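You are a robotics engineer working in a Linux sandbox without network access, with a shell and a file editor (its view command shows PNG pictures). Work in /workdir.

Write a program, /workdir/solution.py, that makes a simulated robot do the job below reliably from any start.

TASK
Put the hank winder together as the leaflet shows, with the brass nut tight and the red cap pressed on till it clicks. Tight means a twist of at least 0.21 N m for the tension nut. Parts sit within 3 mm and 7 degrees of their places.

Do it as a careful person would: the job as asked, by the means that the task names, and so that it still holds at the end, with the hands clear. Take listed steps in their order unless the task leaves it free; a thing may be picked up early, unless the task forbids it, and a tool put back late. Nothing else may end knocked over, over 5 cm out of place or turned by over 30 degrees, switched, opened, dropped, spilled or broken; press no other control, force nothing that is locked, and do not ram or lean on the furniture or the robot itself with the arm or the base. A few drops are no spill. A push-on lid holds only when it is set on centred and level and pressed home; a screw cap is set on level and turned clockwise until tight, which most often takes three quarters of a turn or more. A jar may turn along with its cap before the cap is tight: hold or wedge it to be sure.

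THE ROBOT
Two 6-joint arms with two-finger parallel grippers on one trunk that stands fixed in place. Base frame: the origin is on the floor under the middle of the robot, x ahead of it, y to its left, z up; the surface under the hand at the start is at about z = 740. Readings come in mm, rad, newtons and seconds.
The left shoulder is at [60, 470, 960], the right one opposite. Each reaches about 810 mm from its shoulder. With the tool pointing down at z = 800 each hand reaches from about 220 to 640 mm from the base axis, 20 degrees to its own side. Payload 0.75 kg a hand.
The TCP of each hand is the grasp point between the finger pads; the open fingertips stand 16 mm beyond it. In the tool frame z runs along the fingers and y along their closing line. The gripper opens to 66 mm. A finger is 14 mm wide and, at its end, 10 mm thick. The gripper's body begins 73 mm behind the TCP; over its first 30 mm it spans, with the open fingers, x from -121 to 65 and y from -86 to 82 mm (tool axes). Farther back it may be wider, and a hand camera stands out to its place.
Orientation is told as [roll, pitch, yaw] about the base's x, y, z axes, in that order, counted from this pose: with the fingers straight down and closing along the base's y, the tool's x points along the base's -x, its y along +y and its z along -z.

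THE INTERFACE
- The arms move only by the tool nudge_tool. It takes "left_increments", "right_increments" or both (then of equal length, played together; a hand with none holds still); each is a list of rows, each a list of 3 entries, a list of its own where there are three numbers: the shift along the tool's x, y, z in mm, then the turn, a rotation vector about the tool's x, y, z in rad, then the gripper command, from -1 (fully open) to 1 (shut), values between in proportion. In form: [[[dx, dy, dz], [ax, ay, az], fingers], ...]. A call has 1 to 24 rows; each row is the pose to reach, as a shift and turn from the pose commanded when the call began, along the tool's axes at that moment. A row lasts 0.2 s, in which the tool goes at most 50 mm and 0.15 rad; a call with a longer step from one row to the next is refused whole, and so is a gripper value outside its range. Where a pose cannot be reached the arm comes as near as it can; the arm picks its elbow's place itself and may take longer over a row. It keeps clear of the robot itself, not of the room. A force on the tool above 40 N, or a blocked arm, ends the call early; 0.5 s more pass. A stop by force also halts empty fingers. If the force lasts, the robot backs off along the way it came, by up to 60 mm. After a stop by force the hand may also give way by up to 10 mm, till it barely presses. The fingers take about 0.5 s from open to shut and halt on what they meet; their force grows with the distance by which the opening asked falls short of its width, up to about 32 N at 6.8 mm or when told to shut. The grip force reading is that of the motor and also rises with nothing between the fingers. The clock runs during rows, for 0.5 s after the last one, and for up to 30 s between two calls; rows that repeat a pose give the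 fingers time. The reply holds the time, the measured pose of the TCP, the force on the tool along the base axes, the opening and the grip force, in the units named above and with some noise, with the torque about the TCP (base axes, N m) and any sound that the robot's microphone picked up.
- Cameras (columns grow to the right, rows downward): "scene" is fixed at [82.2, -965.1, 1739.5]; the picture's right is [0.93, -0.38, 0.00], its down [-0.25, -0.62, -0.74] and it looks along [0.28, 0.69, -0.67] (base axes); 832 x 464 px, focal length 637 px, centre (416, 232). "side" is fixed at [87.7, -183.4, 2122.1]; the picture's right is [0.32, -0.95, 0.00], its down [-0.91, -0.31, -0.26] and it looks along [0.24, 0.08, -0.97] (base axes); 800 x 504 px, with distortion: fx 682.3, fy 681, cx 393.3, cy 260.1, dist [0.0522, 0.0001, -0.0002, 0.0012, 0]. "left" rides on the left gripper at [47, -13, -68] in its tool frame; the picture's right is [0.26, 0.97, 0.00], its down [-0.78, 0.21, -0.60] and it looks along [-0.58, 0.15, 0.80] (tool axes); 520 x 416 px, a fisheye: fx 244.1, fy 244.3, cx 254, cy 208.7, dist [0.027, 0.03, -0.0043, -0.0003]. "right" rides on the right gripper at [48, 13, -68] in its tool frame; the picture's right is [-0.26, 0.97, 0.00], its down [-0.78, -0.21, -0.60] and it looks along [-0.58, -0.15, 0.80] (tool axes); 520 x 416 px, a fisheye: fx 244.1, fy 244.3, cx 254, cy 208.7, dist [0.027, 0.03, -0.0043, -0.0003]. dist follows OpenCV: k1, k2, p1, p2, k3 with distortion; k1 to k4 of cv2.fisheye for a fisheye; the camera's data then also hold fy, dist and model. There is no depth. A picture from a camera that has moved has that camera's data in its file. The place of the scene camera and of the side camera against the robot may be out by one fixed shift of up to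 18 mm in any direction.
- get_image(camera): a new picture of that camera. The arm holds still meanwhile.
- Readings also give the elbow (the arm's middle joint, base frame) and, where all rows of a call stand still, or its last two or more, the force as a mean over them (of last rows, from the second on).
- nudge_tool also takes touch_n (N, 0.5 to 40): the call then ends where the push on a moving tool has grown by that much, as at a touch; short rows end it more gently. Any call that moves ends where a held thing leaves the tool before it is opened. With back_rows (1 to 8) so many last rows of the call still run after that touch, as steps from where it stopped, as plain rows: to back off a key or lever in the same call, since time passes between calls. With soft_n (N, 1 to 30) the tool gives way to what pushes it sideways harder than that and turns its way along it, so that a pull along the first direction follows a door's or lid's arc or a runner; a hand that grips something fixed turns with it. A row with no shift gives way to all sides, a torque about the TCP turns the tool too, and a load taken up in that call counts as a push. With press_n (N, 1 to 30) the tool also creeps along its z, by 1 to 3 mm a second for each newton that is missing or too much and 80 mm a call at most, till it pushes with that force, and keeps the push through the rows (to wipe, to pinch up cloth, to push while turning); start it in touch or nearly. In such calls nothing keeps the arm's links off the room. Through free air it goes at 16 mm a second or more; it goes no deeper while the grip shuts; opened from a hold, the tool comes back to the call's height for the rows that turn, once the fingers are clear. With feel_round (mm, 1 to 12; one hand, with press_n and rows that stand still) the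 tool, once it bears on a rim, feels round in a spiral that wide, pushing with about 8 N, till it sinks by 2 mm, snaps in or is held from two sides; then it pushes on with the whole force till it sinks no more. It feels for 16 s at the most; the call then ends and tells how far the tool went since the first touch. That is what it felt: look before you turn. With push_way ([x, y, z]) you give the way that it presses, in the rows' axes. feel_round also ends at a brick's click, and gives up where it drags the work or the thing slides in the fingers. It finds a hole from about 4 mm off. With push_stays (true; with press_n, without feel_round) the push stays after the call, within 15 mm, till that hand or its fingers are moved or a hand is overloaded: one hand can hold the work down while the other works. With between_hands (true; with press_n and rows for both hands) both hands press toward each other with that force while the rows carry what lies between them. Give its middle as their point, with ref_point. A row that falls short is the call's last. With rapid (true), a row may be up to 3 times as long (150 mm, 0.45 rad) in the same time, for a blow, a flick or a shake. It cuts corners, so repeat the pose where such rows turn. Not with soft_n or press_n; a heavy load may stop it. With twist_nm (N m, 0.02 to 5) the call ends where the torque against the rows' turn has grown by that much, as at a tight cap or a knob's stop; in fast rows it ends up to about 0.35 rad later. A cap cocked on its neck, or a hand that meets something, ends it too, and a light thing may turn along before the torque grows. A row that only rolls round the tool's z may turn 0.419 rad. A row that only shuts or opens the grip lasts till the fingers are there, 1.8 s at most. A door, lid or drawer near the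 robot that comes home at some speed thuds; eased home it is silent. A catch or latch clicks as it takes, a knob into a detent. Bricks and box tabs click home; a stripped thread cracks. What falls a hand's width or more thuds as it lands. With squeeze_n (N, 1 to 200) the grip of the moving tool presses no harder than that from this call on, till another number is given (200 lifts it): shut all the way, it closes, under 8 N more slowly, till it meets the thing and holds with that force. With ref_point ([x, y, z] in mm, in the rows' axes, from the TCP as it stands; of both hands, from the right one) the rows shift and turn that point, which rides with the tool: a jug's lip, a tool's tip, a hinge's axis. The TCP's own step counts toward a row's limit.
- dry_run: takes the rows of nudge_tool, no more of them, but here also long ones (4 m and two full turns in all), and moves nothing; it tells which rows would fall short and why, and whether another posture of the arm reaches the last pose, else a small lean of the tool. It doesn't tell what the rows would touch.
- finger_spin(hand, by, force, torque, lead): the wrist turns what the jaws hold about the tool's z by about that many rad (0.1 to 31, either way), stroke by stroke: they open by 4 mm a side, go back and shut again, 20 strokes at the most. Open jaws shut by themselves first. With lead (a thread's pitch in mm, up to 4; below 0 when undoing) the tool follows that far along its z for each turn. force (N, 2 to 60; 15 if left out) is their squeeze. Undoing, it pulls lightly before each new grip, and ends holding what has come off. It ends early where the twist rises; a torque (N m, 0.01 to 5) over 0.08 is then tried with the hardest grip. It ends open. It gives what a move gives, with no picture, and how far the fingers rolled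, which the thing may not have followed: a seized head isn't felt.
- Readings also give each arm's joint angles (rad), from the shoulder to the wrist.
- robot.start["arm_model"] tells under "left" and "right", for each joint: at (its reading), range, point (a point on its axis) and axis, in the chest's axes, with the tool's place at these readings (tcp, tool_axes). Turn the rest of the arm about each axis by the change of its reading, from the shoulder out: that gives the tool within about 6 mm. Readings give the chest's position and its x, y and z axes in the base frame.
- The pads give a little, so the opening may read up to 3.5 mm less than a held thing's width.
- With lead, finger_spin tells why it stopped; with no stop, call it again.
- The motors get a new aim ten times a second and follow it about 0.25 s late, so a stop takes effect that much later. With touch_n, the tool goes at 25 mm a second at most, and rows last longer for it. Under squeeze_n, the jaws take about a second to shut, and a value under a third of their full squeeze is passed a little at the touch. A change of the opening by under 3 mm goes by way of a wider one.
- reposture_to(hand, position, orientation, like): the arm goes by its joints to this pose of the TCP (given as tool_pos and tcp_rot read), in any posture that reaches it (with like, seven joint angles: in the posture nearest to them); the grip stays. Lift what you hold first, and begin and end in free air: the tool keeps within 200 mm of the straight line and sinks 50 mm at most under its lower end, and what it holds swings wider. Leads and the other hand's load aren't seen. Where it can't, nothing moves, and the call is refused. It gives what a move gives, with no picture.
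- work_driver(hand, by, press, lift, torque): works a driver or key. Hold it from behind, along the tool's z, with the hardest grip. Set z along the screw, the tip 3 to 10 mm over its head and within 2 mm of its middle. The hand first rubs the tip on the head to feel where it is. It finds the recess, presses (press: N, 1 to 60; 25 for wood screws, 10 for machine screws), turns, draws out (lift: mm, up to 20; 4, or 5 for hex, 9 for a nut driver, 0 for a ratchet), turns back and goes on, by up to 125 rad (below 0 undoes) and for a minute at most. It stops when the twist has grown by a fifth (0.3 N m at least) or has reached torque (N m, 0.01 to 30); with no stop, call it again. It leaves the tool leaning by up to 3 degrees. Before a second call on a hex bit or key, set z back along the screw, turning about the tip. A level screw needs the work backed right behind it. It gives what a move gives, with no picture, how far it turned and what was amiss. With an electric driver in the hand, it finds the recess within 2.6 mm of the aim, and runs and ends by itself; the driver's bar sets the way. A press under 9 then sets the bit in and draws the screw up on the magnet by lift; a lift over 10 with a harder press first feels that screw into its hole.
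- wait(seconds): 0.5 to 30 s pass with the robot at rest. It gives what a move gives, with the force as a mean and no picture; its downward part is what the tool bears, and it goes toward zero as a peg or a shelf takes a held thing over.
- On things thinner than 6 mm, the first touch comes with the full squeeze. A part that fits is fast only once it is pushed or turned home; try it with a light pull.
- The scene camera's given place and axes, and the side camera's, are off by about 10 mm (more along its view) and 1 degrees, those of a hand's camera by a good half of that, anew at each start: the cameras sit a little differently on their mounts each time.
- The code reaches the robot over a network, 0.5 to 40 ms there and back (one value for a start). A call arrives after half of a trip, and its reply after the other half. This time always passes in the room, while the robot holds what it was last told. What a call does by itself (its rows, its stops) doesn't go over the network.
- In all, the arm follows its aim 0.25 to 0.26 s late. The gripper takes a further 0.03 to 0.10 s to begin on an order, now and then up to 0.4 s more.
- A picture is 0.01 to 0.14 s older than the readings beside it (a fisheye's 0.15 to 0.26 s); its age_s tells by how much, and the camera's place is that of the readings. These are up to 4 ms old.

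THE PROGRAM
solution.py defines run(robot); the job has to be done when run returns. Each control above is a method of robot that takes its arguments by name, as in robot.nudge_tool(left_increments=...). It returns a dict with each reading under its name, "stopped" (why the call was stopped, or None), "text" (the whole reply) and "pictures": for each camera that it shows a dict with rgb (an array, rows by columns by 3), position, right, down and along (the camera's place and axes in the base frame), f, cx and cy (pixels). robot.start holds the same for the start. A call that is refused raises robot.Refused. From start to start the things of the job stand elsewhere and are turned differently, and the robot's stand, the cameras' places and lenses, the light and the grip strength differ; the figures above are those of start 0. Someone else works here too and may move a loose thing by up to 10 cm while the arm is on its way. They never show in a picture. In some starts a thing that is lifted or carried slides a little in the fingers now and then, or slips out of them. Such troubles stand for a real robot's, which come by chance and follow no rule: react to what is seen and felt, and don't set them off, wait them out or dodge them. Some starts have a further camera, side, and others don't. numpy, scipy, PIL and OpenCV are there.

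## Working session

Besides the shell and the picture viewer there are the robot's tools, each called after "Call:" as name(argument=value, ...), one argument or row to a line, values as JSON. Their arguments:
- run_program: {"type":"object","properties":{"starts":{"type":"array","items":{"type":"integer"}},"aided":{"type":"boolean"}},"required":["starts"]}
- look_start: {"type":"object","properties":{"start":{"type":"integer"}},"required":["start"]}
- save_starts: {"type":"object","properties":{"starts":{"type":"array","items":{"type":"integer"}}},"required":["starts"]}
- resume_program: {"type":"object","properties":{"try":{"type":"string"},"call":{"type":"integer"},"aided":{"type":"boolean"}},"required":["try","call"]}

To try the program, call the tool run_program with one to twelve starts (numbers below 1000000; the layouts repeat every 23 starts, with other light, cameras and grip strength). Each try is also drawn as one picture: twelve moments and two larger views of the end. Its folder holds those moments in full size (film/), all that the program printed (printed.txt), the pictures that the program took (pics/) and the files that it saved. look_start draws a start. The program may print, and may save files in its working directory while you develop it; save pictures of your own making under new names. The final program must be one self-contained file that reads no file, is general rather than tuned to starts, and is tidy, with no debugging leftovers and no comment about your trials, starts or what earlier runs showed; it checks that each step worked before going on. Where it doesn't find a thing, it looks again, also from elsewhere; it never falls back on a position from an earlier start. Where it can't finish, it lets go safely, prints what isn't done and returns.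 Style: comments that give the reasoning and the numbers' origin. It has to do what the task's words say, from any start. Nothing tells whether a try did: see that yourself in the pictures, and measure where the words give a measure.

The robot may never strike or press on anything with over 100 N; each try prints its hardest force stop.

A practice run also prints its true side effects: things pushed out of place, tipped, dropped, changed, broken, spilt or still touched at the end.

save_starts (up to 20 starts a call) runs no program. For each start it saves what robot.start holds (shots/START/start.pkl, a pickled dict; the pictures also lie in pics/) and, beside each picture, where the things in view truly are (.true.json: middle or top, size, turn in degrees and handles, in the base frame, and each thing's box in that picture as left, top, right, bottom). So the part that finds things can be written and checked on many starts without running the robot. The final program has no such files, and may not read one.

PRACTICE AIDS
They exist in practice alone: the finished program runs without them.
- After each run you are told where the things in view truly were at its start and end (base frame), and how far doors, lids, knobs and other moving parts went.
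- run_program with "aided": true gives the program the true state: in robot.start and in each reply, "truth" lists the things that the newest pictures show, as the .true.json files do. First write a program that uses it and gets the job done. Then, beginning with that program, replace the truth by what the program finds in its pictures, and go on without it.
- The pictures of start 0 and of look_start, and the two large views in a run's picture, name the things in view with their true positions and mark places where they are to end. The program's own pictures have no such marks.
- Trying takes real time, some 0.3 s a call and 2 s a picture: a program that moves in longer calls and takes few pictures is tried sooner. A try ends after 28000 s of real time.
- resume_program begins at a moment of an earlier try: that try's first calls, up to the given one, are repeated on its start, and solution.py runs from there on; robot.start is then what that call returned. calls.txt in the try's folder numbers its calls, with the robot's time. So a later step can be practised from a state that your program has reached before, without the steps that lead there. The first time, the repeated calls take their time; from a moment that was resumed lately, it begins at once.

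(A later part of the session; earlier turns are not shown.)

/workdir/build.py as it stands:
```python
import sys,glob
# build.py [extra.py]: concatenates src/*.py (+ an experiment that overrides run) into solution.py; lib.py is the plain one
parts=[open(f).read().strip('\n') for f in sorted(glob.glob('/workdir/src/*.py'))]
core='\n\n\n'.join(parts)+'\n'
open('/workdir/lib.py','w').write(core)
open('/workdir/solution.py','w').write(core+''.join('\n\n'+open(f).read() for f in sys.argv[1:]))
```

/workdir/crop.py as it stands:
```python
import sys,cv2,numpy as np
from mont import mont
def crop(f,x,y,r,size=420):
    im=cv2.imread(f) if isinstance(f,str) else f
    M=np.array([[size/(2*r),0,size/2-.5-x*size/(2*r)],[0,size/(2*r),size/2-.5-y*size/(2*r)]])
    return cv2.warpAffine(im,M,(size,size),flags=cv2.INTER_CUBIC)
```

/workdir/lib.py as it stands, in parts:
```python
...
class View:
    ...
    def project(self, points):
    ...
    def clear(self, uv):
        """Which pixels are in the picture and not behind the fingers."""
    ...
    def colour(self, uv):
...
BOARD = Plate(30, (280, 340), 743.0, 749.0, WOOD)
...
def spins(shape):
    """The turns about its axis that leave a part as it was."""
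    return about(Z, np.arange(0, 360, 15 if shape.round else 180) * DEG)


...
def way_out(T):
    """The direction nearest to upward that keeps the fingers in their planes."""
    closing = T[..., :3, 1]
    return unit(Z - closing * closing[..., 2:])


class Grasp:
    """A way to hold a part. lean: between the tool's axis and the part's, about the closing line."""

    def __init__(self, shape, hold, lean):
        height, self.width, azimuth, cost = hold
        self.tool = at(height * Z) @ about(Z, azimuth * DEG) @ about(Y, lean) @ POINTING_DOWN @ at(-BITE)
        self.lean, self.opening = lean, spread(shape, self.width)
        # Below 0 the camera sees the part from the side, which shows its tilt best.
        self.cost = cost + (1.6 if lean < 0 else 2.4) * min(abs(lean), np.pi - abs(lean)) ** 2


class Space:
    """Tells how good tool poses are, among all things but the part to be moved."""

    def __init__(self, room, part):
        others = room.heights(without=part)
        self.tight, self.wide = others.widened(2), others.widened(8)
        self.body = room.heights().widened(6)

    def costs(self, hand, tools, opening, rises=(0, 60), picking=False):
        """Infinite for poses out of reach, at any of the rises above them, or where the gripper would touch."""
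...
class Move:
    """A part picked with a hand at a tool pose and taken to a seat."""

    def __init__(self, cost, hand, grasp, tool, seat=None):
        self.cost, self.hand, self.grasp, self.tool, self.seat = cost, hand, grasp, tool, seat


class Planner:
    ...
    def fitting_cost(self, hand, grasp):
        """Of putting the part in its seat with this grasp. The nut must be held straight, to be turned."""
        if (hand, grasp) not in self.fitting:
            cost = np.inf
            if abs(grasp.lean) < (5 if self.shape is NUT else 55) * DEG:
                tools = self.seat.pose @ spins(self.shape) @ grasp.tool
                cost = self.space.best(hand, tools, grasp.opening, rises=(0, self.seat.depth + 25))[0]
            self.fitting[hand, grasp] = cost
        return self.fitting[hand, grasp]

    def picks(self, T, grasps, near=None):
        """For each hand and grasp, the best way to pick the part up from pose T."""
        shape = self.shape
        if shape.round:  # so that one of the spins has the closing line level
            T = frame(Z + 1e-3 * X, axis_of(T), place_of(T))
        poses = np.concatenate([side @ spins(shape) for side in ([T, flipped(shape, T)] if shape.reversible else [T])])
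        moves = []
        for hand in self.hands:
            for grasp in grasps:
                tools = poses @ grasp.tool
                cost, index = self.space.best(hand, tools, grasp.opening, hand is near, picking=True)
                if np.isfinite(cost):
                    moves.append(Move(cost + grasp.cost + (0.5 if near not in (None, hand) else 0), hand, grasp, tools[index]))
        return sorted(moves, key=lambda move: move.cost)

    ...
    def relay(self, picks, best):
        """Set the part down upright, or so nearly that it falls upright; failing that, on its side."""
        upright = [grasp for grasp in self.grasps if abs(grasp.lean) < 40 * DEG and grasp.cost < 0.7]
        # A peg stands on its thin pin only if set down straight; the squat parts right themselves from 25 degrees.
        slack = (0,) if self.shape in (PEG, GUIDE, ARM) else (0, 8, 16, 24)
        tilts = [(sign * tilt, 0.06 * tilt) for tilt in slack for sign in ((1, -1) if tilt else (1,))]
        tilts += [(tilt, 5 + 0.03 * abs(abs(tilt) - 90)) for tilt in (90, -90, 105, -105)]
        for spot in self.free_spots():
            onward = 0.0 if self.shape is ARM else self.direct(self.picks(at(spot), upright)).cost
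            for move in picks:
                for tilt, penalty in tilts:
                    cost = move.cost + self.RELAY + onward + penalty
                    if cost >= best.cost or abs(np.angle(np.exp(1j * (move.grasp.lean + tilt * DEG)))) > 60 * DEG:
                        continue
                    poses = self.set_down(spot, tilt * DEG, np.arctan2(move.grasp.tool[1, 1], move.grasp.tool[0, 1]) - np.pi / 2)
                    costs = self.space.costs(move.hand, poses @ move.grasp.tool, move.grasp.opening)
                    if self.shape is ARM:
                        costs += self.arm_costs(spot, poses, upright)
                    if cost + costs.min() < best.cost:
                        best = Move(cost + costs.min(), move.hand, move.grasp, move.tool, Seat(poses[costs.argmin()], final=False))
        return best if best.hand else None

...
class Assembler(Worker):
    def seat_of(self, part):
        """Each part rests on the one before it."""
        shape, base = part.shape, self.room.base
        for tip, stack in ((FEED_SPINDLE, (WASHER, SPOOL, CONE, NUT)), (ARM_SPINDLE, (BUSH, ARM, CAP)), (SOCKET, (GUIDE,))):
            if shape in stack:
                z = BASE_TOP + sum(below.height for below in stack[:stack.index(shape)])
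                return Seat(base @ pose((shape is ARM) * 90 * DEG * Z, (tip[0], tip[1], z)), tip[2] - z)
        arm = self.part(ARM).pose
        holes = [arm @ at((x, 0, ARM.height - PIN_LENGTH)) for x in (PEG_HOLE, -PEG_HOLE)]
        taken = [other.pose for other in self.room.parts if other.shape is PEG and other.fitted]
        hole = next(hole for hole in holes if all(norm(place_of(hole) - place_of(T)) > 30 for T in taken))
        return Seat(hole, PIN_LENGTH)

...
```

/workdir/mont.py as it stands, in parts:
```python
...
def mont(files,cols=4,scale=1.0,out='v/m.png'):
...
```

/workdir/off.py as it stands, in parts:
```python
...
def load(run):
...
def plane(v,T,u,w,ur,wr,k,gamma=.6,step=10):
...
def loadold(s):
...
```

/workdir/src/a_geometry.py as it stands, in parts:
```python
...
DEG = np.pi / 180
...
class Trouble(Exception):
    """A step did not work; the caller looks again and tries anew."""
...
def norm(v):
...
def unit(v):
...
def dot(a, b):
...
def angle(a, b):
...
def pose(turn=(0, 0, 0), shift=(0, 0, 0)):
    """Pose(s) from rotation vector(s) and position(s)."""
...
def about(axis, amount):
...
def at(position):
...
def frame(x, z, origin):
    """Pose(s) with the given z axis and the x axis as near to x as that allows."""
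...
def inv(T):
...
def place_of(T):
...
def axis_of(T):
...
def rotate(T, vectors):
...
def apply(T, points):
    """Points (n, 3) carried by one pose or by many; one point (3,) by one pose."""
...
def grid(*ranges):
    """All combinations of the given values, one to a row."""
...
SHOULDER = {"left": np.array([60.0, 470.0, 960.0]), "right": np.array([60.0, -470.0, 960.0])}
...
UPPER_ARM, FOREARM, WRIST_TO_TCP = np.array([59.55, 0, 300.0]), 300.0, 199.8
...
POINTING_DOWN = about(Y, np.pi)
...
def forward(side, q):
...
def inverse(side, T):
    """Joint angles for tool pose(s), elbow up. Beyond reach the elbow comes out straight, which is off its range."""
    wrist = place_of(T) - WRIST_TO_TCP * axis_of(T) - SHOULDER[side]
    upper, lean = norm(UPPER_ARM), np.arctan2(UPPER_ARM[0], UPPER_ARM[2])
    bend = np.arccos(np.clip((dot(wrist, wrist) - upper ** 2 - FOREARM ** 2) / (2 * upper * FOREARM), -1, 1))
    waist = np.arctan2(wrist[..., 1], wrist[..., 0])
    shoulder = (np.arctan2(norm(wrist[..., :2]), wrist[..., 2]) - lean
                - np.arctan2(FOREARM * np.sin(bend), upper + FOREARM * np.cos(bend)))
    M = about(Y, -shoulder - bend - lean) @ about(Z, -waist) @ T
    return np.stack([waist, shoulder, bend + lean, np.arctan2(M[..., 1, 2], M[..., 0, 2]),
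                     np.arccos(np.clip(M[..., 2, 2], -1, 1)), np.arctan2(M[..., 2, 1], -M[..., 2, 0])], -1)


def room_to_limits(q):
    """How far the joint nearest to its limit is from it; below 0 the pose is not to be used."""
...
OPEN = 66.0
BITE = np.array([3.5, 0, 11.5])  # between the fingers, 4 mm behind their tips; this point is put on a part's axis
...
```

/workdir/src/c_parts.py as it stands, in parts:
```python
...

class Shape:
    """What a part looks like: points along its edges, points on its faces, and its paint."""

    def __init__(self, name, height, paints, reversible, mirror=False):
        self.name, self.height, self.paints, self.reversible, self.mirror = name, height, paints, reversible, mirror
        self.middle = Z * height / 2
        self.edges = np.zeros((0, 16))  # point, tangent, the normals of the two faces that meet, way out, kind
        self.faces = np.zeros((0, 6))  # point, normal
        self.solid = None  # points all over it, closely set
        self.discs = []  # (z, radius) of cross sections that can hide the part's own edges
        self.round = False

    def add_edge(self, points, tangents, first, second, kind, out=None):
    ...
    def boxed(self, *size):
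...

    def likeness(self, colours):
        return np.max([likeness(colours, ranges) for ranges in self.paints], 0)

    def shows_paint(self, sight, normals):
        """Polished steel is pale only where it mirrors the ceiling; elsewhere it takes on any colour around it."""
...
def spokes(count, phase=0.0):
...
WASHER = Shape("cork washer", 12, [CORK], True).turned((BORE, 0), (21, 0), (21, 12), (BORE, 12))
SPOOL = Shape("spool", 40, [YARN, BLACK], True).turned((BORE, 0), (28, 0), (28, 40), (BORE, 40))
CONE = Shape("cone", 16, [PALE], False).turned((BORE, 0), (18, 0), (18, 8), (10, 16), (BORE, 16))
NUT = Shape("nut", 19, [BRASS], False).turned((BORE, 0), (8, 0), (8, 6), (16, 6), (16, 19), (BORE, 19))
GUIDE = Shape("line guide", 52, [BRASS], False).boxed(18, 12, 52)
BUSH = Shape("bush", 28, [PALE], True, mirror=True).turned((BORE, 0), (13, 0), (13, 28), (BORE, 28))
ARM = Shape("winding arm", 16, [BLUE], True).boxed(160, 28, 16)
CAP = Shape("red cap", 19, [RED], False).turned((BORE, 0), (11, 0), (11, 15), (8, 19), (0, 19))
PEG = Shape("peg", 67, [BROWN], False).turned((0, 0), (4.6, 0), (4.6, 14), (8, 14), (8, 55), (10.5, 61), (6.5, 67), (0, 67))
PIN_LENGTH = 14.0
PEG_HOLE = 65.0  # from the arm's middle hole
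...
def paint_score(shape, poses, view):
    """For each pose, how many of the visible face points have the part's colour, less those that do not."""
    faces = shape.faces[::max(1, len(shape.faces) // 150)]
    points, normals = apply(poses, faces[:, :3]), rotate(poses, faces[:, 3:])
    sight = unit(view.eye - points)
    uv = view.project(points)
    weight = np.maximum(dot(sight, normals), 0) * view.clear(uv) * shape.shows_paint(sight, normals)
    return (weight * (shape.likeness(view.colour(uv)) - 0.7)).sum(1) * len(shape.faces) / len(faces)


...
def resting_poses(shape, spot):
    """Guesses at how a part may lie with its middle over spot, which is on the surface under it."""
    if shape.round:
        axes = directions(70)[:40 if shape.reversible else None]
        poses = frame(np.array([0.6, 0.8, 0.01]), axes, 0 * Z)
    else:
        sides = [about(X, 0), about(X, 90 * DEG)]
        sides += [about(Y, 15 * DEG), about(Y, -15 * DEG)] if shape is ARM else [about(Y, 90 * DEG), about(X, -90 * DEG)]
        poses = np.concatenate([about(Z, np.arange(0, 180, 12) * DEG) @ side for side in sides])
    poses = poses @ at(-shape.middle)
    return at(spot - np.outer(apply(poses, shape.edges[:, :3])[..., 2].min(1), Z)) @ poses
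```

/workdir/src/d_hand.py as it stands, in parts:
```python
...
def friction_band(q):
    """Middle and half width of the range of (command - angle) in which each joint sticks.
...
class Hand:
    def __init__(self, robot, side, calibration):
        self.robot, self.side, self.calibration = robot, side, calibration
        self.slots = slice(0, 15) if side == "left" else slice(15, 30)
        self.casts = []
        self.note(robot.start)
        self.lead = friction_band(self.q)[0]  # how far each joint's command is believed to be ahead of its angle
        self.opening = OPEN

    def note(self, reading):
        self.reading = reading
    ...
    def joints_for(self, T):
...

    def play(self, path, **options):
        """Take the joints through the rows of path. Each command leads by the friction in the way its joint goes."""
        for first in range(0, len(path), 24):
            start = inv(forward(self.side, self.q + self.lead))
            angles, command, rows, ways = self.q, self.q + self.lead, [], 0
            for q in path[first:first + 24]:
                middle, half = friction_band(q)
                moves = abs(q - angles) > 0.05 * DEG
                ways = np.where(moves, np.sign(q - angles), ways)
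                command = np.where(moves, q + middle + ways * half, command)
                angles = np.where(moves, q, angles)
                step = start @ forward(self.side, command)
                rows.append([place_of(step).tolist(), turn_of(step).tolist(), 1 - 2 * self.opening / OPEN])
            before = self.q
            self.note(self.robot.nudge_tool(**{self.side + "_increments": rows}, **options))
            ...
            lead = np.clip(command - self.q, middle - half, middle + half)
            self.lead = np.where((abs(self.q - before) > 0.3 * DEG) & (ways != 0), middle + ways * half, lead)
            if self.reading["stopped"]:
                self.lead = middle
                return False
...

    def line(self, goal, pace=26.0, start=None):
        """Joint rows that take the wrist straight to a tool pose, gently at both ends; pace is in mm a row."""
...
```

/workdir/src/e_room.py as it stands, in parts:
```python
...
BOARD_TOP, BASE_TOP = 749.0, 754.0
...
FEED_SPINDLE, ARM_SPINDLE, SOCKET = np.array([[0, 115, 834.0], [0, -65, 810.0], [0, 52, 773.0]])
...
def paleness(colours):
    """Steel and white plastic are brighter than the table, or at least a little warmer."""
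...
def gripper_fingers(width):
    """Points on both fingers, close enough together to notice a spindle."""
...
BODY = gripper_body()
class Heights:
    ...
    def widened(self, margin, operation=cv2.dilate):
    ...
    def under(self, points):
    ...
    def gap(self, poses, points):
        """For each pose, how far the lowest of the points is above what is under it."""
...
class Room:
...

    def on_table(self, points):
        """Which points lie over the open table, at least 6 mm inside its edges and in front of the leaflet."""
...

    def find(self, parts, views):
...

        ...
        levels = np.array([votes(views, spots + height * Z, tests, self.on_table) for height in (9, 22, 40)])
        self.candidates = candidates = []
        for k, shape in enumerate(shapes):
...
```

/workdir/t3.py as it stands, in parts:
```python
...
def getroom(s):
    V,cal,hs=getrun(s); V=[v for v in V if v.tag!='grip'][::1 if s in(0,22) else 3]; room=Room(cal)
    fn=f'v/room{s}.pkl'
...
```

View /workdir/runs/009_start20/film.png

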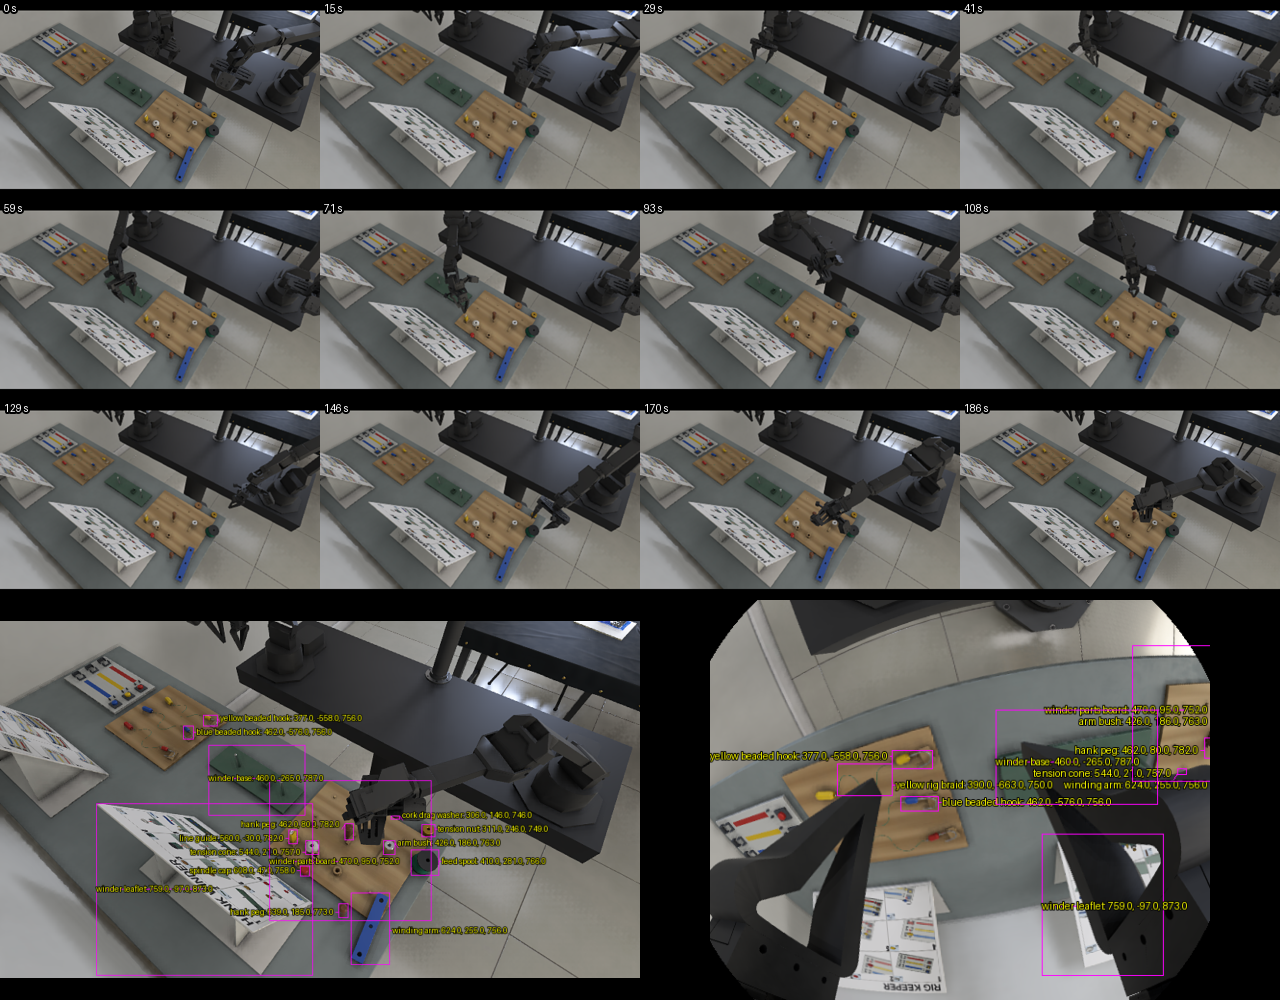

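```bash
cd /workdir; cat >> off.py <<'E'
import glob as _g
def getrun(s):
    r=[f.split('/')[1] for f in sorted(_g.glob(f'runs/*_start{s}/log.pkl')) if not f.startswith(('runs/old','runs/00') ) or f.startswith(('runs/008','runs/009'))]
    for run in r[::-1]:
        try:
            o=load(run)
            if len(o[0])>=15: return o
        except Exception: pass
    return loadold(s)
E
cat > t6.py <<'E'
from off import *
ims=[]
for s in (3,20,0,22):
    V,cal,hs=getrun(s); B=BOARD.pose(cal.state); T=B@at((90,-125,749))
    c=apply(T,45*Z)
    W=sorted([v for v in V if v.clear(v.project(c+15*np.vstack([np.eye(3),-np.eye(3)]))).all()],key=lambda v:norm(v.eye-c))[:2]
    for v in W:
        d=v.eye-c; u=Y if abs(d[0])>abs(d[1]) else X
        im=plane(v,T,u,Z,(-24,24),(0,76),5); cv2.putText(im,'%s %s'%('Y' if u is Y else 'X',d.round()),(2,25),0,.4,(0,255,255)); ims.append(im)
mont(ims,4)
E
python t6.py
```

```text
(no output)
```

View /workdir/v/m.png

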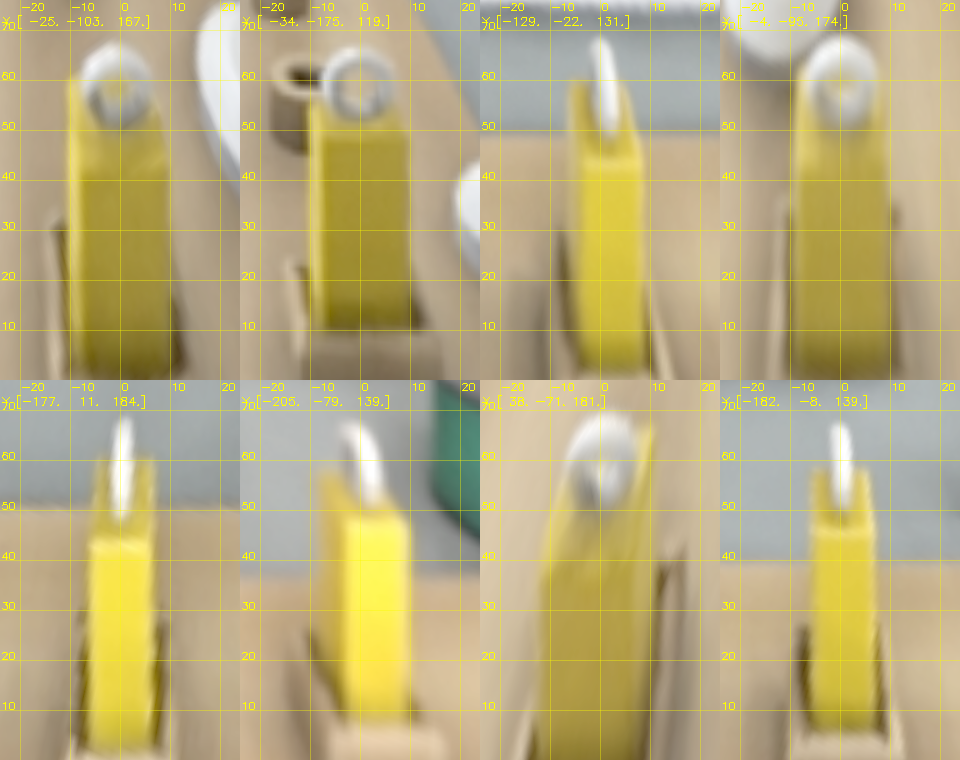

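```bash
cd /workdir; python - <<'E'
import re
def sub(f,a,b,n=1):
    s=open(f).read(); assert a in s,(f,a); open(f,'w').write(s.replace(a,b,n))
f='src/a_geometry.py'
sub(f,'''    """Joint angles for tool pose(s), elbow up. Beyond reach the elbow comes out straight, which is off its range."""''','''    """Joint angles for tool pose(s), elbow up. Beyond reach the elbow comes out just off its range."""''')
sub(f,"(2 * upper * FOREARM), -1, 1))","(2 * upper * FOREARM), -1, 0.97))")
f='src/c_parts.py'
sub(f,"        self.round = False\n","        self.ring = np.zeros((0, 3))  # the line guide's white ring; it tells which end is up\n        self.round = False\n")
sub(f,"    def likeness(self, colours):\n",'''    def ringed(self, z, radius):
        self.ring = spokes(12)[:, (0, 2, 1)] * radius + z * Z
        self.solid = np.vstack([self.solid, spokes(32)[:, (0, 2, 1)] * (radius + 1) + z * Z])
        return self

    def likeness(self, colours):
''')
sub(f,".boxed(18, 12, 52)",".boxed(18, 12, 52).ringed(59, 6)")
sub(f,"    return (weight * (shape.likeness(view.colour(uv)) - 0.7)).sum(1) * len(shape.faces) / len(faces)\n",
'''    score = (weight * (shape.likeness(view.colour(uv)) - 0.7)).sum(1) * len(shape.faces) / len(faces)
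    if len(shape.ring):
        uv = view.project(apply(poses, shape.ring))
        score += 2 * (view.clear(uv) * paleness(view.colour(uv))).sum(1)
    return score
''')
sub(f,"np.arange(0, 180, 12) * DEG) @ side","np.arange(0, 180 if shape is ARM else 360, 12) * DEG) @ side")
sub(f,'''        sides += [about(Y, 15 * DEG), about(Y, -15 * DEG)] if shape is ARM else [about(Y, 90 * DEG), about(X, -90 * DEG)]''','''        sides += [about(Y, 15 * DEG), about(Y, -15 * DEG)] if shape is ARM else [about(Y, 90 * DEG)]''')
s=open('src/e_room.py').read()
m=re.search(r'def paleness.*?\n\n\n',s,re.S); s=s.replace(m.group(0),''); open('src/e_room.py','w').write(s)
sub(f,"class Shape:",m.group(0)+"class Shape:")
f='src/e_room.py'
sub(f,"self.candidates = candidates = []","candidates = []")
sub(f,'''    def on_table(self''','''    def loose(self, besides=None):
        return [part for part in self.parts if part.pose is not None and not part.fitted and part is not besides]

    def gone(self, part, view):
        """Whether a picture has a clear line of sight to where the part was, and does not show it there."""
        shape = part.shape
        points, normals = apply(part.pose, shape.faces[:, :3]), rotate(part.pose, shape.faces[:, 3:])
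        sight, uv = unit(view.eye - points), view.project(points)
        steps = points + sight * np.arange(12, 130, 4)[:, None, None]
        open_view = (self.heights(without=part).widened(4).under(steps) < steps[..., 2]).all(0)
        facing = np.maximum(dot(sight, normals), 0) * shape.shows_paint(sight, normals)
        weight = facing * open_view * view.clear(uv) * (norm(view.eye - points) < 260)
        return weight.sum() > 0.5 * facing.sum() and weight @ shape.likeness(view.colour(uv)) < 0.15 * weight.sum()

    def on_table(self''')
f='src/d_hand.py'
sub(f,'''    def play(self, path, **options):
        """Take the joints through the rows of path. Each command leads by the friction in the way its joint goes."""
        for first in range(0, len(path), 24):
            start = inv(forward(self.side, self.q + self.lead))
            angles, command, rows, ways = self.q, self.q + self.lead, [], 0
''','''    def play(self, path, pressing=False, **options):
        """Take the joints through the rows of path. Each command leads by the friction in the way its joint goes.

        pressing: the tool may be held up. The joints are springs, so it then pushes with about 0.7 N for each mm
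        that it falls short; the next call takes that push off again.
        """
        for first in range(0, len(path), 24):
            start = inv(forward(self.side, self.q + self.lead))
            middle, half = friction_band(self.q)
            angles, command, rows, ways = self.q, self.q + np.clip(self.lead, middle - half, middle + half), [], 0
''')
sub(f,'''            if self.reading["stopped"]:
''','''            if pressing:
                self.lead = command - self.q
            if self.reading["stopped"]:
''')
sub(f,"        self.opening = OPEN\n","        self.opening = OPEN\n        self.load = None\n")
E
cat > src/f_plan.py <<'E'
# ------------------------------------------------------------------------------------------------ planning a move

# Where to take hold: x and z on the part, its width there, azimuth of the closing line, cost. The lower the hold,
# the more of the pads is on the part. The winding arm is taken by an end only to bring it nearer.
HOLDS = {
    WASHER: [(0, 6.5, 42, 0, 0), (0, 8.5, 42, 0, 0.4), (0, 10.5, 42, 0, 1.2)],
    SPOOL: [(0, 20, 56, 0, 0), (0, 28, 56, 0, 0.2), (0, 35, 56, 0, 0.8)],
    CONE: [(0, 5.8, 36, 0, 0), (0, 7.5, 36, 0, 0.6)],
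    NUT: [(0, 11, 32, 0, 0), (0, 13, 32, 0, 0.2), (0, 16, 32, 0, 1)],
    GUIDE: [(0, z, width, azimuth, cost) for z, cost in ((30, 0), (38, 0.2), (46, 0.8))
            for width, azimuth in ((12, 0), (18, 90))],
    BUSH: [(0, 13, 26, 0, 0), (0, 18, 26, 0, 0.2), (0, 23, 26, 0, 0.8)],
    ARM: [(0, 7, 28, 0, 0), (0, 11, 28, 0, 0.4)] + [(x, 9, 28, 0, abs(x) / 50) for x in (-65, -35, 35, 65)],
    CAP: [(0, 7.5, 22, 0, 0), (0, 10, 22, 0, 0.3), (0, 13, 22, 0, 1)],
    PEG: [(0, 38, 16, 0, 0), (0, 28, 16, 0, 0.2), (0, 48, 16, 0, 0.4)],
}


def spins(shape):
    """The turns about its axis that leave a part as it was."""
    return about(Z, np.arange(0, 360, 10 if shape.round else 180) * DEG)


def flipped(shape, T):
    return T @ at(shape.height * Z) @ about(Y, np.pi)


def about_middle(shape, turns):
    return at(shape.middle) @ turns @ at(-shape.middle)


def way_out(T):
    """The direction nearest to upward that keeps the fingers in their planes."""
    closing = T[..., :3, 1]
    return unit(Z - closing * closing[..., 2:])


class Grasp:
    """A way to hold a part. lean: between the tool's axis and the part's, about the closing line."""

    def __init__(self, shape, hold, lean):
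        x, z, self.width, azimuth, cost = hold
        bite = BITE * (shape is not NUT, 1, 1)  # the nut has to be on the wrist's axis, to be turned
        self.tool = at((x, 0, z)) @ about(Z, azimuth * DEG) @ about(Y, lean) @ POINTING_DOWN @ at(-bite)
        self.lean, self.fits = lean, x == 0 and abs(lean) < (2 if shape is NUT else 56) * DEG
        self.opening = min(OPEN, (2 * shape.radius if shape.round else self.width) + 14)  # 7 mm clear on either side
        # Below 0 the camera sees the part from the side, which shows its tilt best.
        self.cost = cost + (1.6 if lean < 0 else 2.4) * min(abs(lean), np.pi - abs(lean)) ** 2


class Space:
    """Tells how good tool poses are, among all things but the part to be moved."""

    def __init__(self, room, part):
        others = room.heights(without=part)
        self.tight, self.wide = others.widened(2), others.widened(8)
        self.body = room.heights().widened(4)

    def costs(self, hand, tools, opening, rise=60, picking=False, near=False):
        """Infinite where the gripper would touch, or where the pose or the one rise above it is out of reach.

        near: a pose that takes little moving is preferred.
        """
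        costs = np.full(len(tools), np.inf)
        index = np.nonzero(axis_of(tools)[:, 2] < -np.cos(63 * DEG))[0]
        for up in (0, rise):
            index = index[room_to_limits(hand.joints_for(at(up * Z) @ tools[index])) > 0]
        fingers = gripper_fingers(opening)
        for back in (0, 25) if picking else (0,):
            index = index[self.tight.gap(at(back * way_out(tools[index])) @ tools[index], fingers) > 1.0]
        index = index[(self.body if picking else self.wide).gap(tools[index], BODY) > 2]
        q = hand.joints_for(tools[index])
        costs[index] = (0.8 * (self.wide.gap(tools[index], fingers[::3]) < 0)
                        + 0.5 * (self.wide.gap(tools[index], BODY[::5]) < 15)
                        + 1.5 * abs(tools[index, 2, 1]) + 0.4 * (1 + axis_of(tools[index])[:, 2])
                        + 2 * np.maximum(0.7 - q[:, 2], 0) + 2 * np.maximum(0.55 - q[:, 4], 0)  # nearly singular
                        + 0.15 * q[:, 3] ** 2 + 0.03 * q[:, 5] ** 2 + 0.8 * near * np.minimum(norm(q - hand.q), 0.8))
        return costs


class Seat:
    """Where a part is to be let go (pose), and how far above that it first meets the spindle or the hole (depth)."""

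    def __init__(self, pose, depth=0.0, final=True):
        self.pose, self.depth, self.final = pose, depth, final


class Move:
    """A part picked with a hand at a tool pose and taken to a seat."""

    def __init__(self, cost=np.inf, hand=None, grasp=None, tool=None, seat=None):
        self.cost, self.hand, self.grasp, self.tool, self.seat = cost, hand, grasp, tool, seat


class Planner:
    """Chooses how to get a part to its seat: at once, or by way of a free spot."""

    RELAY = 2.0  # the cost of setting a part down on the way

    def __init__(self, room, hands, part, seat):
        self.room, self.hands, self.part, self.shape, self.seat = room, hands, part, part.shape, seat
        self.space = Space(room, part)
        self.grasps = [[Grasp(self.shape, hold, lean * DEG) for lean in range(-180, 180, 5)] for hold in HOLDS[self.shape]]
        self.upright = [[grasp for grasp in row[24:49:2] if grasp.fits] for row in self.grasps[:2]]
        self.known = {}

    def fitting_cost(self, hand, grasp):
        """Of putting the part in its seat with this grasp."""
        if grasp.fits and (hand, grasp) not in self.known:
            tools = self.seat.pose @ spins(self.shape) @ grasp.tool
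            self.known[hand, grasp] = self.space.costs(hand, tools, grasp.opening, self.seat.depth + 25).min()
        return self.known.get((hand, grasp), np.inf)

    def picks(self, T, grasps, near=None):
        """For each hand and grasp, the best way to pick the part up from pose T."""
        shape = self.shape
        if shape.round:  # so that one of the spins has the closing line level
            T = frame(Z + 1e-3 * X, axis_of(T), place_of(T))
        poses = np.concatenate([side @ spins(shape) for side in ([T, flipped(shape, T)] if shape.reversible else [T])])
        skews = np.zeros(len(poses))
        if shape is ARM:  # it rolls into line with the pads as they close, which lets the tool lean across it
            skews = np.tile([0, 7, -7, 14, -14, 21, -21], len(poses)) * DEG
            poses = np.repeat(poses, 7, 0) @ about_middle(shape, about(X, skews))
        moves = []
        for hand in self.hands:
            for row in grasps:
                tools = poses @ np.array([grasp.tool for grasp in row])[:, None]
                costs = self.space.costs(hand, tools.reshape(-1, 4, 4), row[0].opening, picking=True, near=hand is near)
                costs = costs.reshape(len(row), -1) + 4 * abs(skews) + 0.7 * (near not in (None, hand))
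                moves += [Move(cost.min() + grasp.cost, hand, grasp, tool[cost.argmin()])
                          for grasp, cost, tool in zip(row, costs, tools) if cost.min() < np.inf]
        return sorted(moves, key=lambda move: move.cost)

    def direct(self, picks):
        best = Move()
        for move in picks:
            if move.cost < best.cost and move.cost + self.fitting_cost(move.hand, move.grasp) < best.cost:
                best = Move(move.cost + self.fitting_cost(move.hand, move.grasp), move.hand, move.grasp, move.tool, self.seat)
        return best

    def free_spots(self, away_from=None, count=4):
        """Flat, roomy spots on or beside the board, as well within both arms' reach as may be."""
        board, base = place_of(self.room.board), place_of(self.room.base)
        reach = min(self.shape.radius, 30) + 8
        spots = grid(board[0] + np.arange(-165, 100, 8), np.arange(base[1], board[1] + 130, 8), [0])
        heights = self.space.tight
        spots[:, 2] = heights.under(spots)
        flat = heights.widened(reach).under(spots) - heights.widened(0.6 * reach, cv2.erode).under(spots) < 1
        spots = spots[flat & (spots[:, 2] < BOARD_TOP + 1) & (spots[:, 0] > self.room.near_edge + 55)]
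        if away_from is not None:
            spots = spots[norm(spots[:, :2] - away_from[:2]) > 120]
        right, left = (norm((spots - SHOULDER[side])[:, :2]) for side in ("right", "left"))
        costs = np.maximum(right - 560, 0) / 40 + np.maximum(left - 560, 0) / 80
        for margin in (12, 25, 45):
            costs += np.minimum((heights.widened(reach + margin).under(spots) - spots[:, 2]) / 30, 0.5)
        chosen = []
        for spot in spots[np.argsort(costs)]:
            if len(chosen) < count and all(norm(spot - other) > 40 for other in chosen):
                chosen.append(spot)
        return chosen

    def set_down(self, spot, tilt, grasp):
        """The part's poses, all round, resting on spot with its axis tilted about the closing line."""
        T = about(grasp.tool[:3, 1], tilt) @ at(-self.shape.middle)
        return at(spot - Z * apply(T, self.shape.solid)[:, 2].min()) @ about(Z, np.arange(0, 360, 15) * DEG) @ T

    def onward_costs(self, spot, poses, tilt):
        """Of the move that follows. The long arm needs room to lie, and has to lie the right way round."""
        key = (*spot, abs(tilt) if self.shape is ARM else 0)
        if key not in self.known:
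            if self.shape is ARM:
                fits = self.space.wide.gap(poses, self.shape.solid[::7]) > -1
                self.known[key] = np.array([self.direct(self.picks(T, self.upright[:1])).cost if ok else np.inf
                                            for T, ok in zip(poses, fits)])
            else:
                self.known[key] = self.direct(self.picks(at(spot), self.upright)).cost
        return np.minimum(self.known[key], np.inf if self.shape is ARM else 6)

    def relay(self, picks, best, away_from=None):
        """Set the part down upright, or so nearly that it falls upright; failing that, on its side."""
        # A peg stands on its thin pin only if set down straight; the squat parts right themselves from 25 degrees.
        slack = () if self.shape in (PEG, GUIDE, ARM) else (8, -8, 16, -16, 24, -24)
        tilts = [(tilt, 0.06 * abs(tilt)) for tilt in (0, *slack)]
        if self.shape is not ARM:
            tilts += [(tilt, 5 + 0.03 * (abs(tilt) - 90)) for tilt in (90, -90, 105, -105)]
        for spot in self.free_spots(away_from):
            for move in picks:
                for tilt, penalty in tilts:
                    cost = move.cost + self.RELAY + penalty
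                    if cost < best.cost and np.cos(move.grasp.lean + tilt * DEG) > 0.49:
                        poses = self.set_down(spot, tilt * DEG, move.grasp)
                        costs = cost + self.onward_costs(spot, poses, tilt) + np.zeros(len(poses))
                        hopeful = costs < best.cost
                        costs[hopeful] += self.space.costs(move.hand, poses[hopeful] @ move.grasp.tool, move.grasp.opening)
                        if costs.min() < best.cost:
                            best = Move(costs.min(), move.hand, move.grasp, move.tool, Seat(poses[costs.argmin()], final=False))
        return best

    def plan(self, near=None, away_from=None):
        """The first move of the best way to the seat, or else to a spot away_from a place; None if there is none."""
        picks = self.picks(self.part.pose, self.grasps, near)
        best = self.direct(picks) if away_from is None else Move()
        if picks and best.cost > self.RELAY + picks[0].cost:
            best = self.relay(picks, best, away_from)
        return best if best.hand else None
E
cat > src/h_task.py <<'E'
# ------------------------------------------------------------------------------------------------ the job

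class Assembler(Worker):
    def seat_of(self, part):
        """Each part rests on the one before it."""
        shape, base = part.shape, self.room.base
        for tip, stack in ((FEED_SPINDLE, (WASHER, SPOOL, CONE, NUT)), (ARM_SPINDLE, (BUSH, ARM, CAP)), (SOCKET, (GUIDE,))):
            if shape in stack:
                z = BASE_TOP + sum(below.height for below in stack[:stack.index(shape)])
                return Seat(base @ pose((shape is ARM) * 90 * DEG * Z, (tip[0], tip[1], z)), tip[2] - z)
        arm = self.part(ARM).pose if self.part(ARM).fitted else self.seat_of(self.part(ARM)).pose
        holes = [arm @ at((x, 0, ARM.height - PIN_LENGTH)) for x in (PEG_HOLE, -PEG_HOLE)]
        taken = [other.pose for other in self.room.parts if other.shape is PEG and other.fitted and other is not part]
        hole = next(hole for hole in holes if all(norm(place_of(hole) - place_of(T)) > 30 for T in taken))
        return Seat(hole, PIN_LENGTH)

    def part(self, shape):
        return next(part for part in self.room.parts if part.shape is shape)

    def plan(self, part, near=None, away_from=None):
        return Planner(self.room, self.hands, part, self.seat_of(part)).plan(near, away_from)

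    def in_the_way(self, part):
        """The loose part that keeps the gripper from this one: others are thought away, nearest first, till it can."""
        shoulder = min(SHOULDER.values(), key=lambda place: norm(place - part.middle))
        behind = part.middle + 70 * unit((shoulder - part.middle) * (1, 1, 0))
        others = sorted(self.room.loose(besides=part), key=lambda other: norm(other.middle - behind))
        poses = [other.pose for other in others]
        try:
            for other in others[:4]:
                other.pose = None
                if self.plan(part):
                    return other, behind
            raise Trouble("no way to take hold of it")
        finally:
            for other, T in zip(others, poses):
                other.pose = T
E
python build.py; cat > t2.py <<'E'
from t3 import *
for s in map(int,sys.argv[1:]):
    room,hs=getroom(s); A=Assembler.__new__(Assembler); A.room=room; A.hands=[hs['right'],hs['left']]; out=[]
    for h in A.hands: h.q=np.zeros(6)
    for p in room.parts:
        if p.pose is None: continue
        t0=time.time(); o=p.shape.name[-5:]+':'
        for k in range(5):
            m=A.plan(p); q=p
            if m is None:
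                try: q,spot=A.in_the_way(p)
                except Trouble: o+='NONE'; break
                m=A.plan(q,away_from=spot); o+='[%s]'%q.shape.name[-5:]
                if m is None: o+='NONE'; break
            o+='%s%.0f(%.1f)'%(m.hand.side[0],np.degrees(m.grasp.lean),m.cost); q.pose=m.seat.pose
            if m.seat.final: break
            tl=np.degrees(angle(axis_of(q.pose),Z)); o+='>%d,%d/%.0f '%(*q.middle[:2],tl)
            if tl<30: q.pose=at(np.r_[q.middle[:2],apply(q.pose,q.shape.solid)[:,2].min()])@(about(Z,np.arctan2(q.pose[1,0],q.pose[0,0])))
        p.fitted=True; out.append(o+' %.0fs'%(time.time()-t0))
    print(s,' | '.join(out),flush=True)
E
sed -i "s/\[::1 if s in(0,22) else 3\]/[::1 if len(V)<30 or s in(0,22) else 3]/" t3.py; rm v/room*.pkl; (python t2.py 0 22 12 3 >v/a.txt 2>&1 & python t2.py 2 9 19 5 20; wait; cat v/a.txt)
```

```text
2 asher:r5(0.6) 1s | spool:l-50(2.2) 2s | cone:r-20(1.0) 0s | nut:l0(2.0)>366,4/0 r0(0.0) 2s | guide:r-25(0.7) 0s | bush:r-25(0.6) 1s | g arm:l0(2.2)>422,20/0 r-10(0.2) 2s | d cap:r-5(0.1) 0s | peg:r-35(0.9) 0s | peg:l0(2.0)>358,-3/0 r0(0.0) 3s
9 asher:r-15(0.9) 1s | spool:l-25(0.6) 1s | cone:l-25(1.1) 0s | nut:l-45(4.3)>343,38/0 r0(0.0) 2s | guide:l-25(2.6)>351,-73/0 r0(0.0) 1s | bush:l0(2.0)>343,30/0 r0(0.0) 4s | g arm:l15(3.5)>351,-73/0 r0(0.1) 3s | d cap:l-40(4.0)>343,30/0 r0(0.0) 3s | peg:l-15(2.2)>343,30/0 r0(0.0) 4s | peg:l0(2.0)>343,30/0 r0(0.0) 4s
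19 asher:r-15(0.7) 0s | spool:l-25(0.4) 1s | cone:r-15(0.8) 1s | nut:l-35(2.9)>296,-120/0 r0(0.0) 2s | guide:r-35(1.3) 0s | bush:r0(0.0) 2s | g arm:l0(2.2)>360,55/0 r-10(0.1) 4s | d cap:r-5(0.0) 1s | peg:l-5(2.0)>360,0/0 r0(0.0) 4s
5 asher:r-15(0.6) 1s | spool:r-25(0.6) 0s | cone:l0(2.0)>351,-5/0 r0(0.0) 2s | nut:r0(0.1) 0s | guide:r-15(0.2) 0s | bush:r-50(1.9) 1s | g arm:r-25(0.6) 1s | d cap:r-125(9.0)>439,-69/90 l50(6.3)>351,10/16 r0(0.0) 4s | peg:r0(0.0) 1s | peg:l-30(2.6)>359,-85/0 r0(0.0) 2s
20 asher:r-30(2.0) 1s | spool:l-50(2.1) 3s | cone:[peg]l0(2.0)>356,4/0 r-35(2.4) 3s | nut:l10(2.3)>348,-59/0 r0(0.0) 2s | guide:r-25(0.7) 0s | bush:l-5(2.1)>348,-59/0 r0(0.0) 3s | g arm:l-15(2.4)>420,4/0 r-5(0.1) 2s | d cap:l-30(2.6)>348,-131/0 r0(0.0) 2s | peg:l-20(2.3)>420,-43/0 r0(0.0) 2s | peg:r0(0.0) 1s
0 asher:r-25(1.0) 1s | spool:r-50(3.2) 0s | cone:r0(0.0) 0s | nut:l-15(2.2)>345,-6/0 r0(0.0) 2s | guide:r-5(0.1) 0s | bush:l0(2.1)>345,-6/0 r0(0.0) 4s | g arm:l-25(3.8)>361,65/0 r-10(0.2) 2s | d cap:r-5(0.0) 1s | peg:r0(0.0) 1s | peg:r-30(1.0) 1s
22 asher:r5(0.6) 1s | spool:l0(2.4)>357,112/0 r-20(0.3) 4s | cone:l0(2.1)>349,16/0 r0(0.0) 2s | nut:r0(0.0) 1s | guide:r-15(0.3) 0s | bush:l-50(4.7)>349,-7/0 r0(0.0) 4s | g arm:r-35(1.2) 1s | d cap:r0(0.1) 0s | peg:NONE 0s | peg:r-40(1.4) 0s
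12 asher:r0(0.5) 1s | spool:l-45(1.6) 1s | cone:r5(0.4) 0s | nut:l0(2.1)>376,8/0 r0(0.0) 2s | guide:r40(2.8) 0s | bush:l-20(2.4)>376,-39/0 r0(0.0) 3s | g arm:r0(0.1) 1s | d cap:l0(2.1)>368,0/0 r0(0.0) 3s | peg:r-15(0.2) 1s | peg:l0(2.0)>368,0/0 r0(0.0) 4s
3 asher:r0(0.5) 1s | spool:l-35(1.0) 1s | cone:l-40(4.3)>362,-119/8 r0(0.0) 2s | nut:l0(2.0)>362,-7/0 r0(0.0) 3s | guide:l-50(4.0)>354,-95/0 r0(0.0) 1s | bush:l-60(6.0)>362,0/8 r0(0.0) 4s | g arm:l-15(2.4)>354,-95/0 r0(0.1) 3s | d cap:r-10(0.1) 1s | peg:r-30(0.8) 0s | peg:r-20(0.3) 1s
```

```bash
cd /workdir; cat > t5.py <<'E'
from t3 import *
def detail(room,h,p,holds=None,n=14):
    sp=Space(room,p); shape=p.shape; T=p.pose
    if shape.round: T=frame(Z+1e-3*X,axis_of(T),place_of(T))
    poses=T@spins(shape); rows=[]
    for hold in holds or HOLDS[shape]:
      for lean in range(-180,180,5):
        g=Grasp(shape,hold,lean*DEG)
        for t in poses@g.tool:
            if t[2,2]<-np.cos(63*DEG) and room_to_limits(h.joints_for(t))>0:
                B=apply(t,BODY); gap=B[:,2]-sp.body.under(B); k=gap.argmin(); F=apply(t,gripper_fingers(g.opening)); fg=F[:,2]-sp.tight.under(F); j=fg.argmin()
                rows.append((-min(gap[k],fg[j]),hold[1],lean,'q',h.joints_for(t),'body %.0f'%gap[k],BODY[k].round(),B[k].round(),'fing %.0f'%fg[j],F[j].round()))
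    for r in sorted(rows,key=lambda r:r[0])[:n]: print(*r[1:])
if __name__=='__main__':
    room,hs=getroom(22); p=room.parts[8]; print(place_of(room.board),p.middle,axis_of(p.pose))
    for q in room.parts[:8]: q.pose=None
    detail(room,hs['left'],p)
E
python t5.py
```

```text
[474.29  40.43   0.  ] [649.62 102.12 748.93] [ 1.   -0.03  0.05]
28 -130 q [-0.68  1.15  0.83  0.75  0.71 -1.18] body 1 [ 57. -32. -60.] [555.  73. 765.] fing 2 [643. 122. 742.]
48 -125 q [-0.6   1.19  0.72  0.39  0.66 -0.92] body 9 [ 72.  32. -60.] [567. 139. 758.] fing -0 [663. 120. 740.]
38 120 q [-0.6   1.17  0.74  0.28  0.72  2.31] body 12 [-124.  -32.  -92.] [492. 142. 761.] fing -0 [653. 120. 740.]
28 115 q [-0.6   1.18  0.7   0.18  0.82  2.4 ] body 20 [-124.  -21.  -92.] [484. 135. 777.] fing -1 [642. 121. 739.]
38 -125 q [-0.61  1.14  0.82  0.43  0.62 -0.97] body 9 [ 72.  32. -60.] [557. 140. 758.] fing -1 [653. 120. 739.]
28 120 q [-0.61  1.13  0.83  0.31  0.67  2.28] body 6 [-124.  -21.  -92.] [482. 132. 763.] fing -1 [643. 120. 739.]
38 -130 q [-0.63  1.12  0.91  0.66  0.52 -1.2 ] body 0 [ 72.  32. -60.] [557. 138. 749.] fing -1 [653. 120. 739.]
28 -120 q [-0.61  1.14  0.79  0.29  0.7  -0.84] body 17 [ 72.  32. -60.] [549. 141. 766.] fing -1 [642. 120. 739.]
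28 -125 q [-0.62  1.11  0.9   0.47  0.58 -1.02] body 8 [ 72.  32. -60.] [547. 140. 757.] fing -1 [643. 120. 739.]
28 -130 q [-0.64  1.08  0.98  0.72  0.49 -1.27] body -0 [ 72.  32. -60.] [547. 138. 749.] fing -1 [643. 120. 739.]
48 125 q [-0.61  1.17  0.77  0.42  0.63  2.19] body -1 [-124.  -32.  -92.] [501. 140. 748.] fing 0 [663. 120. 740.]
48 120 q [-0.55  1.15  0.81  0.03  0.56  2.47] body 6 [-124.  -32.  -92.] [503. 145. 755.] fing -3 [663. 118. 737.]
48 -120 q [-0.54  1.16  0.77  0.02  0.59 -0.65] body 11 [ 72.  32. -60.] [570. 144. 760.] fing -3 [662. 118. 737.]
28 -135 q [-0.7   1.14  0.92  0.97  0.64 -1.4 ] body -3 [ 72.  32. -60.] [546. 137. 746.] fing 2 [644. 122. 742.]
```

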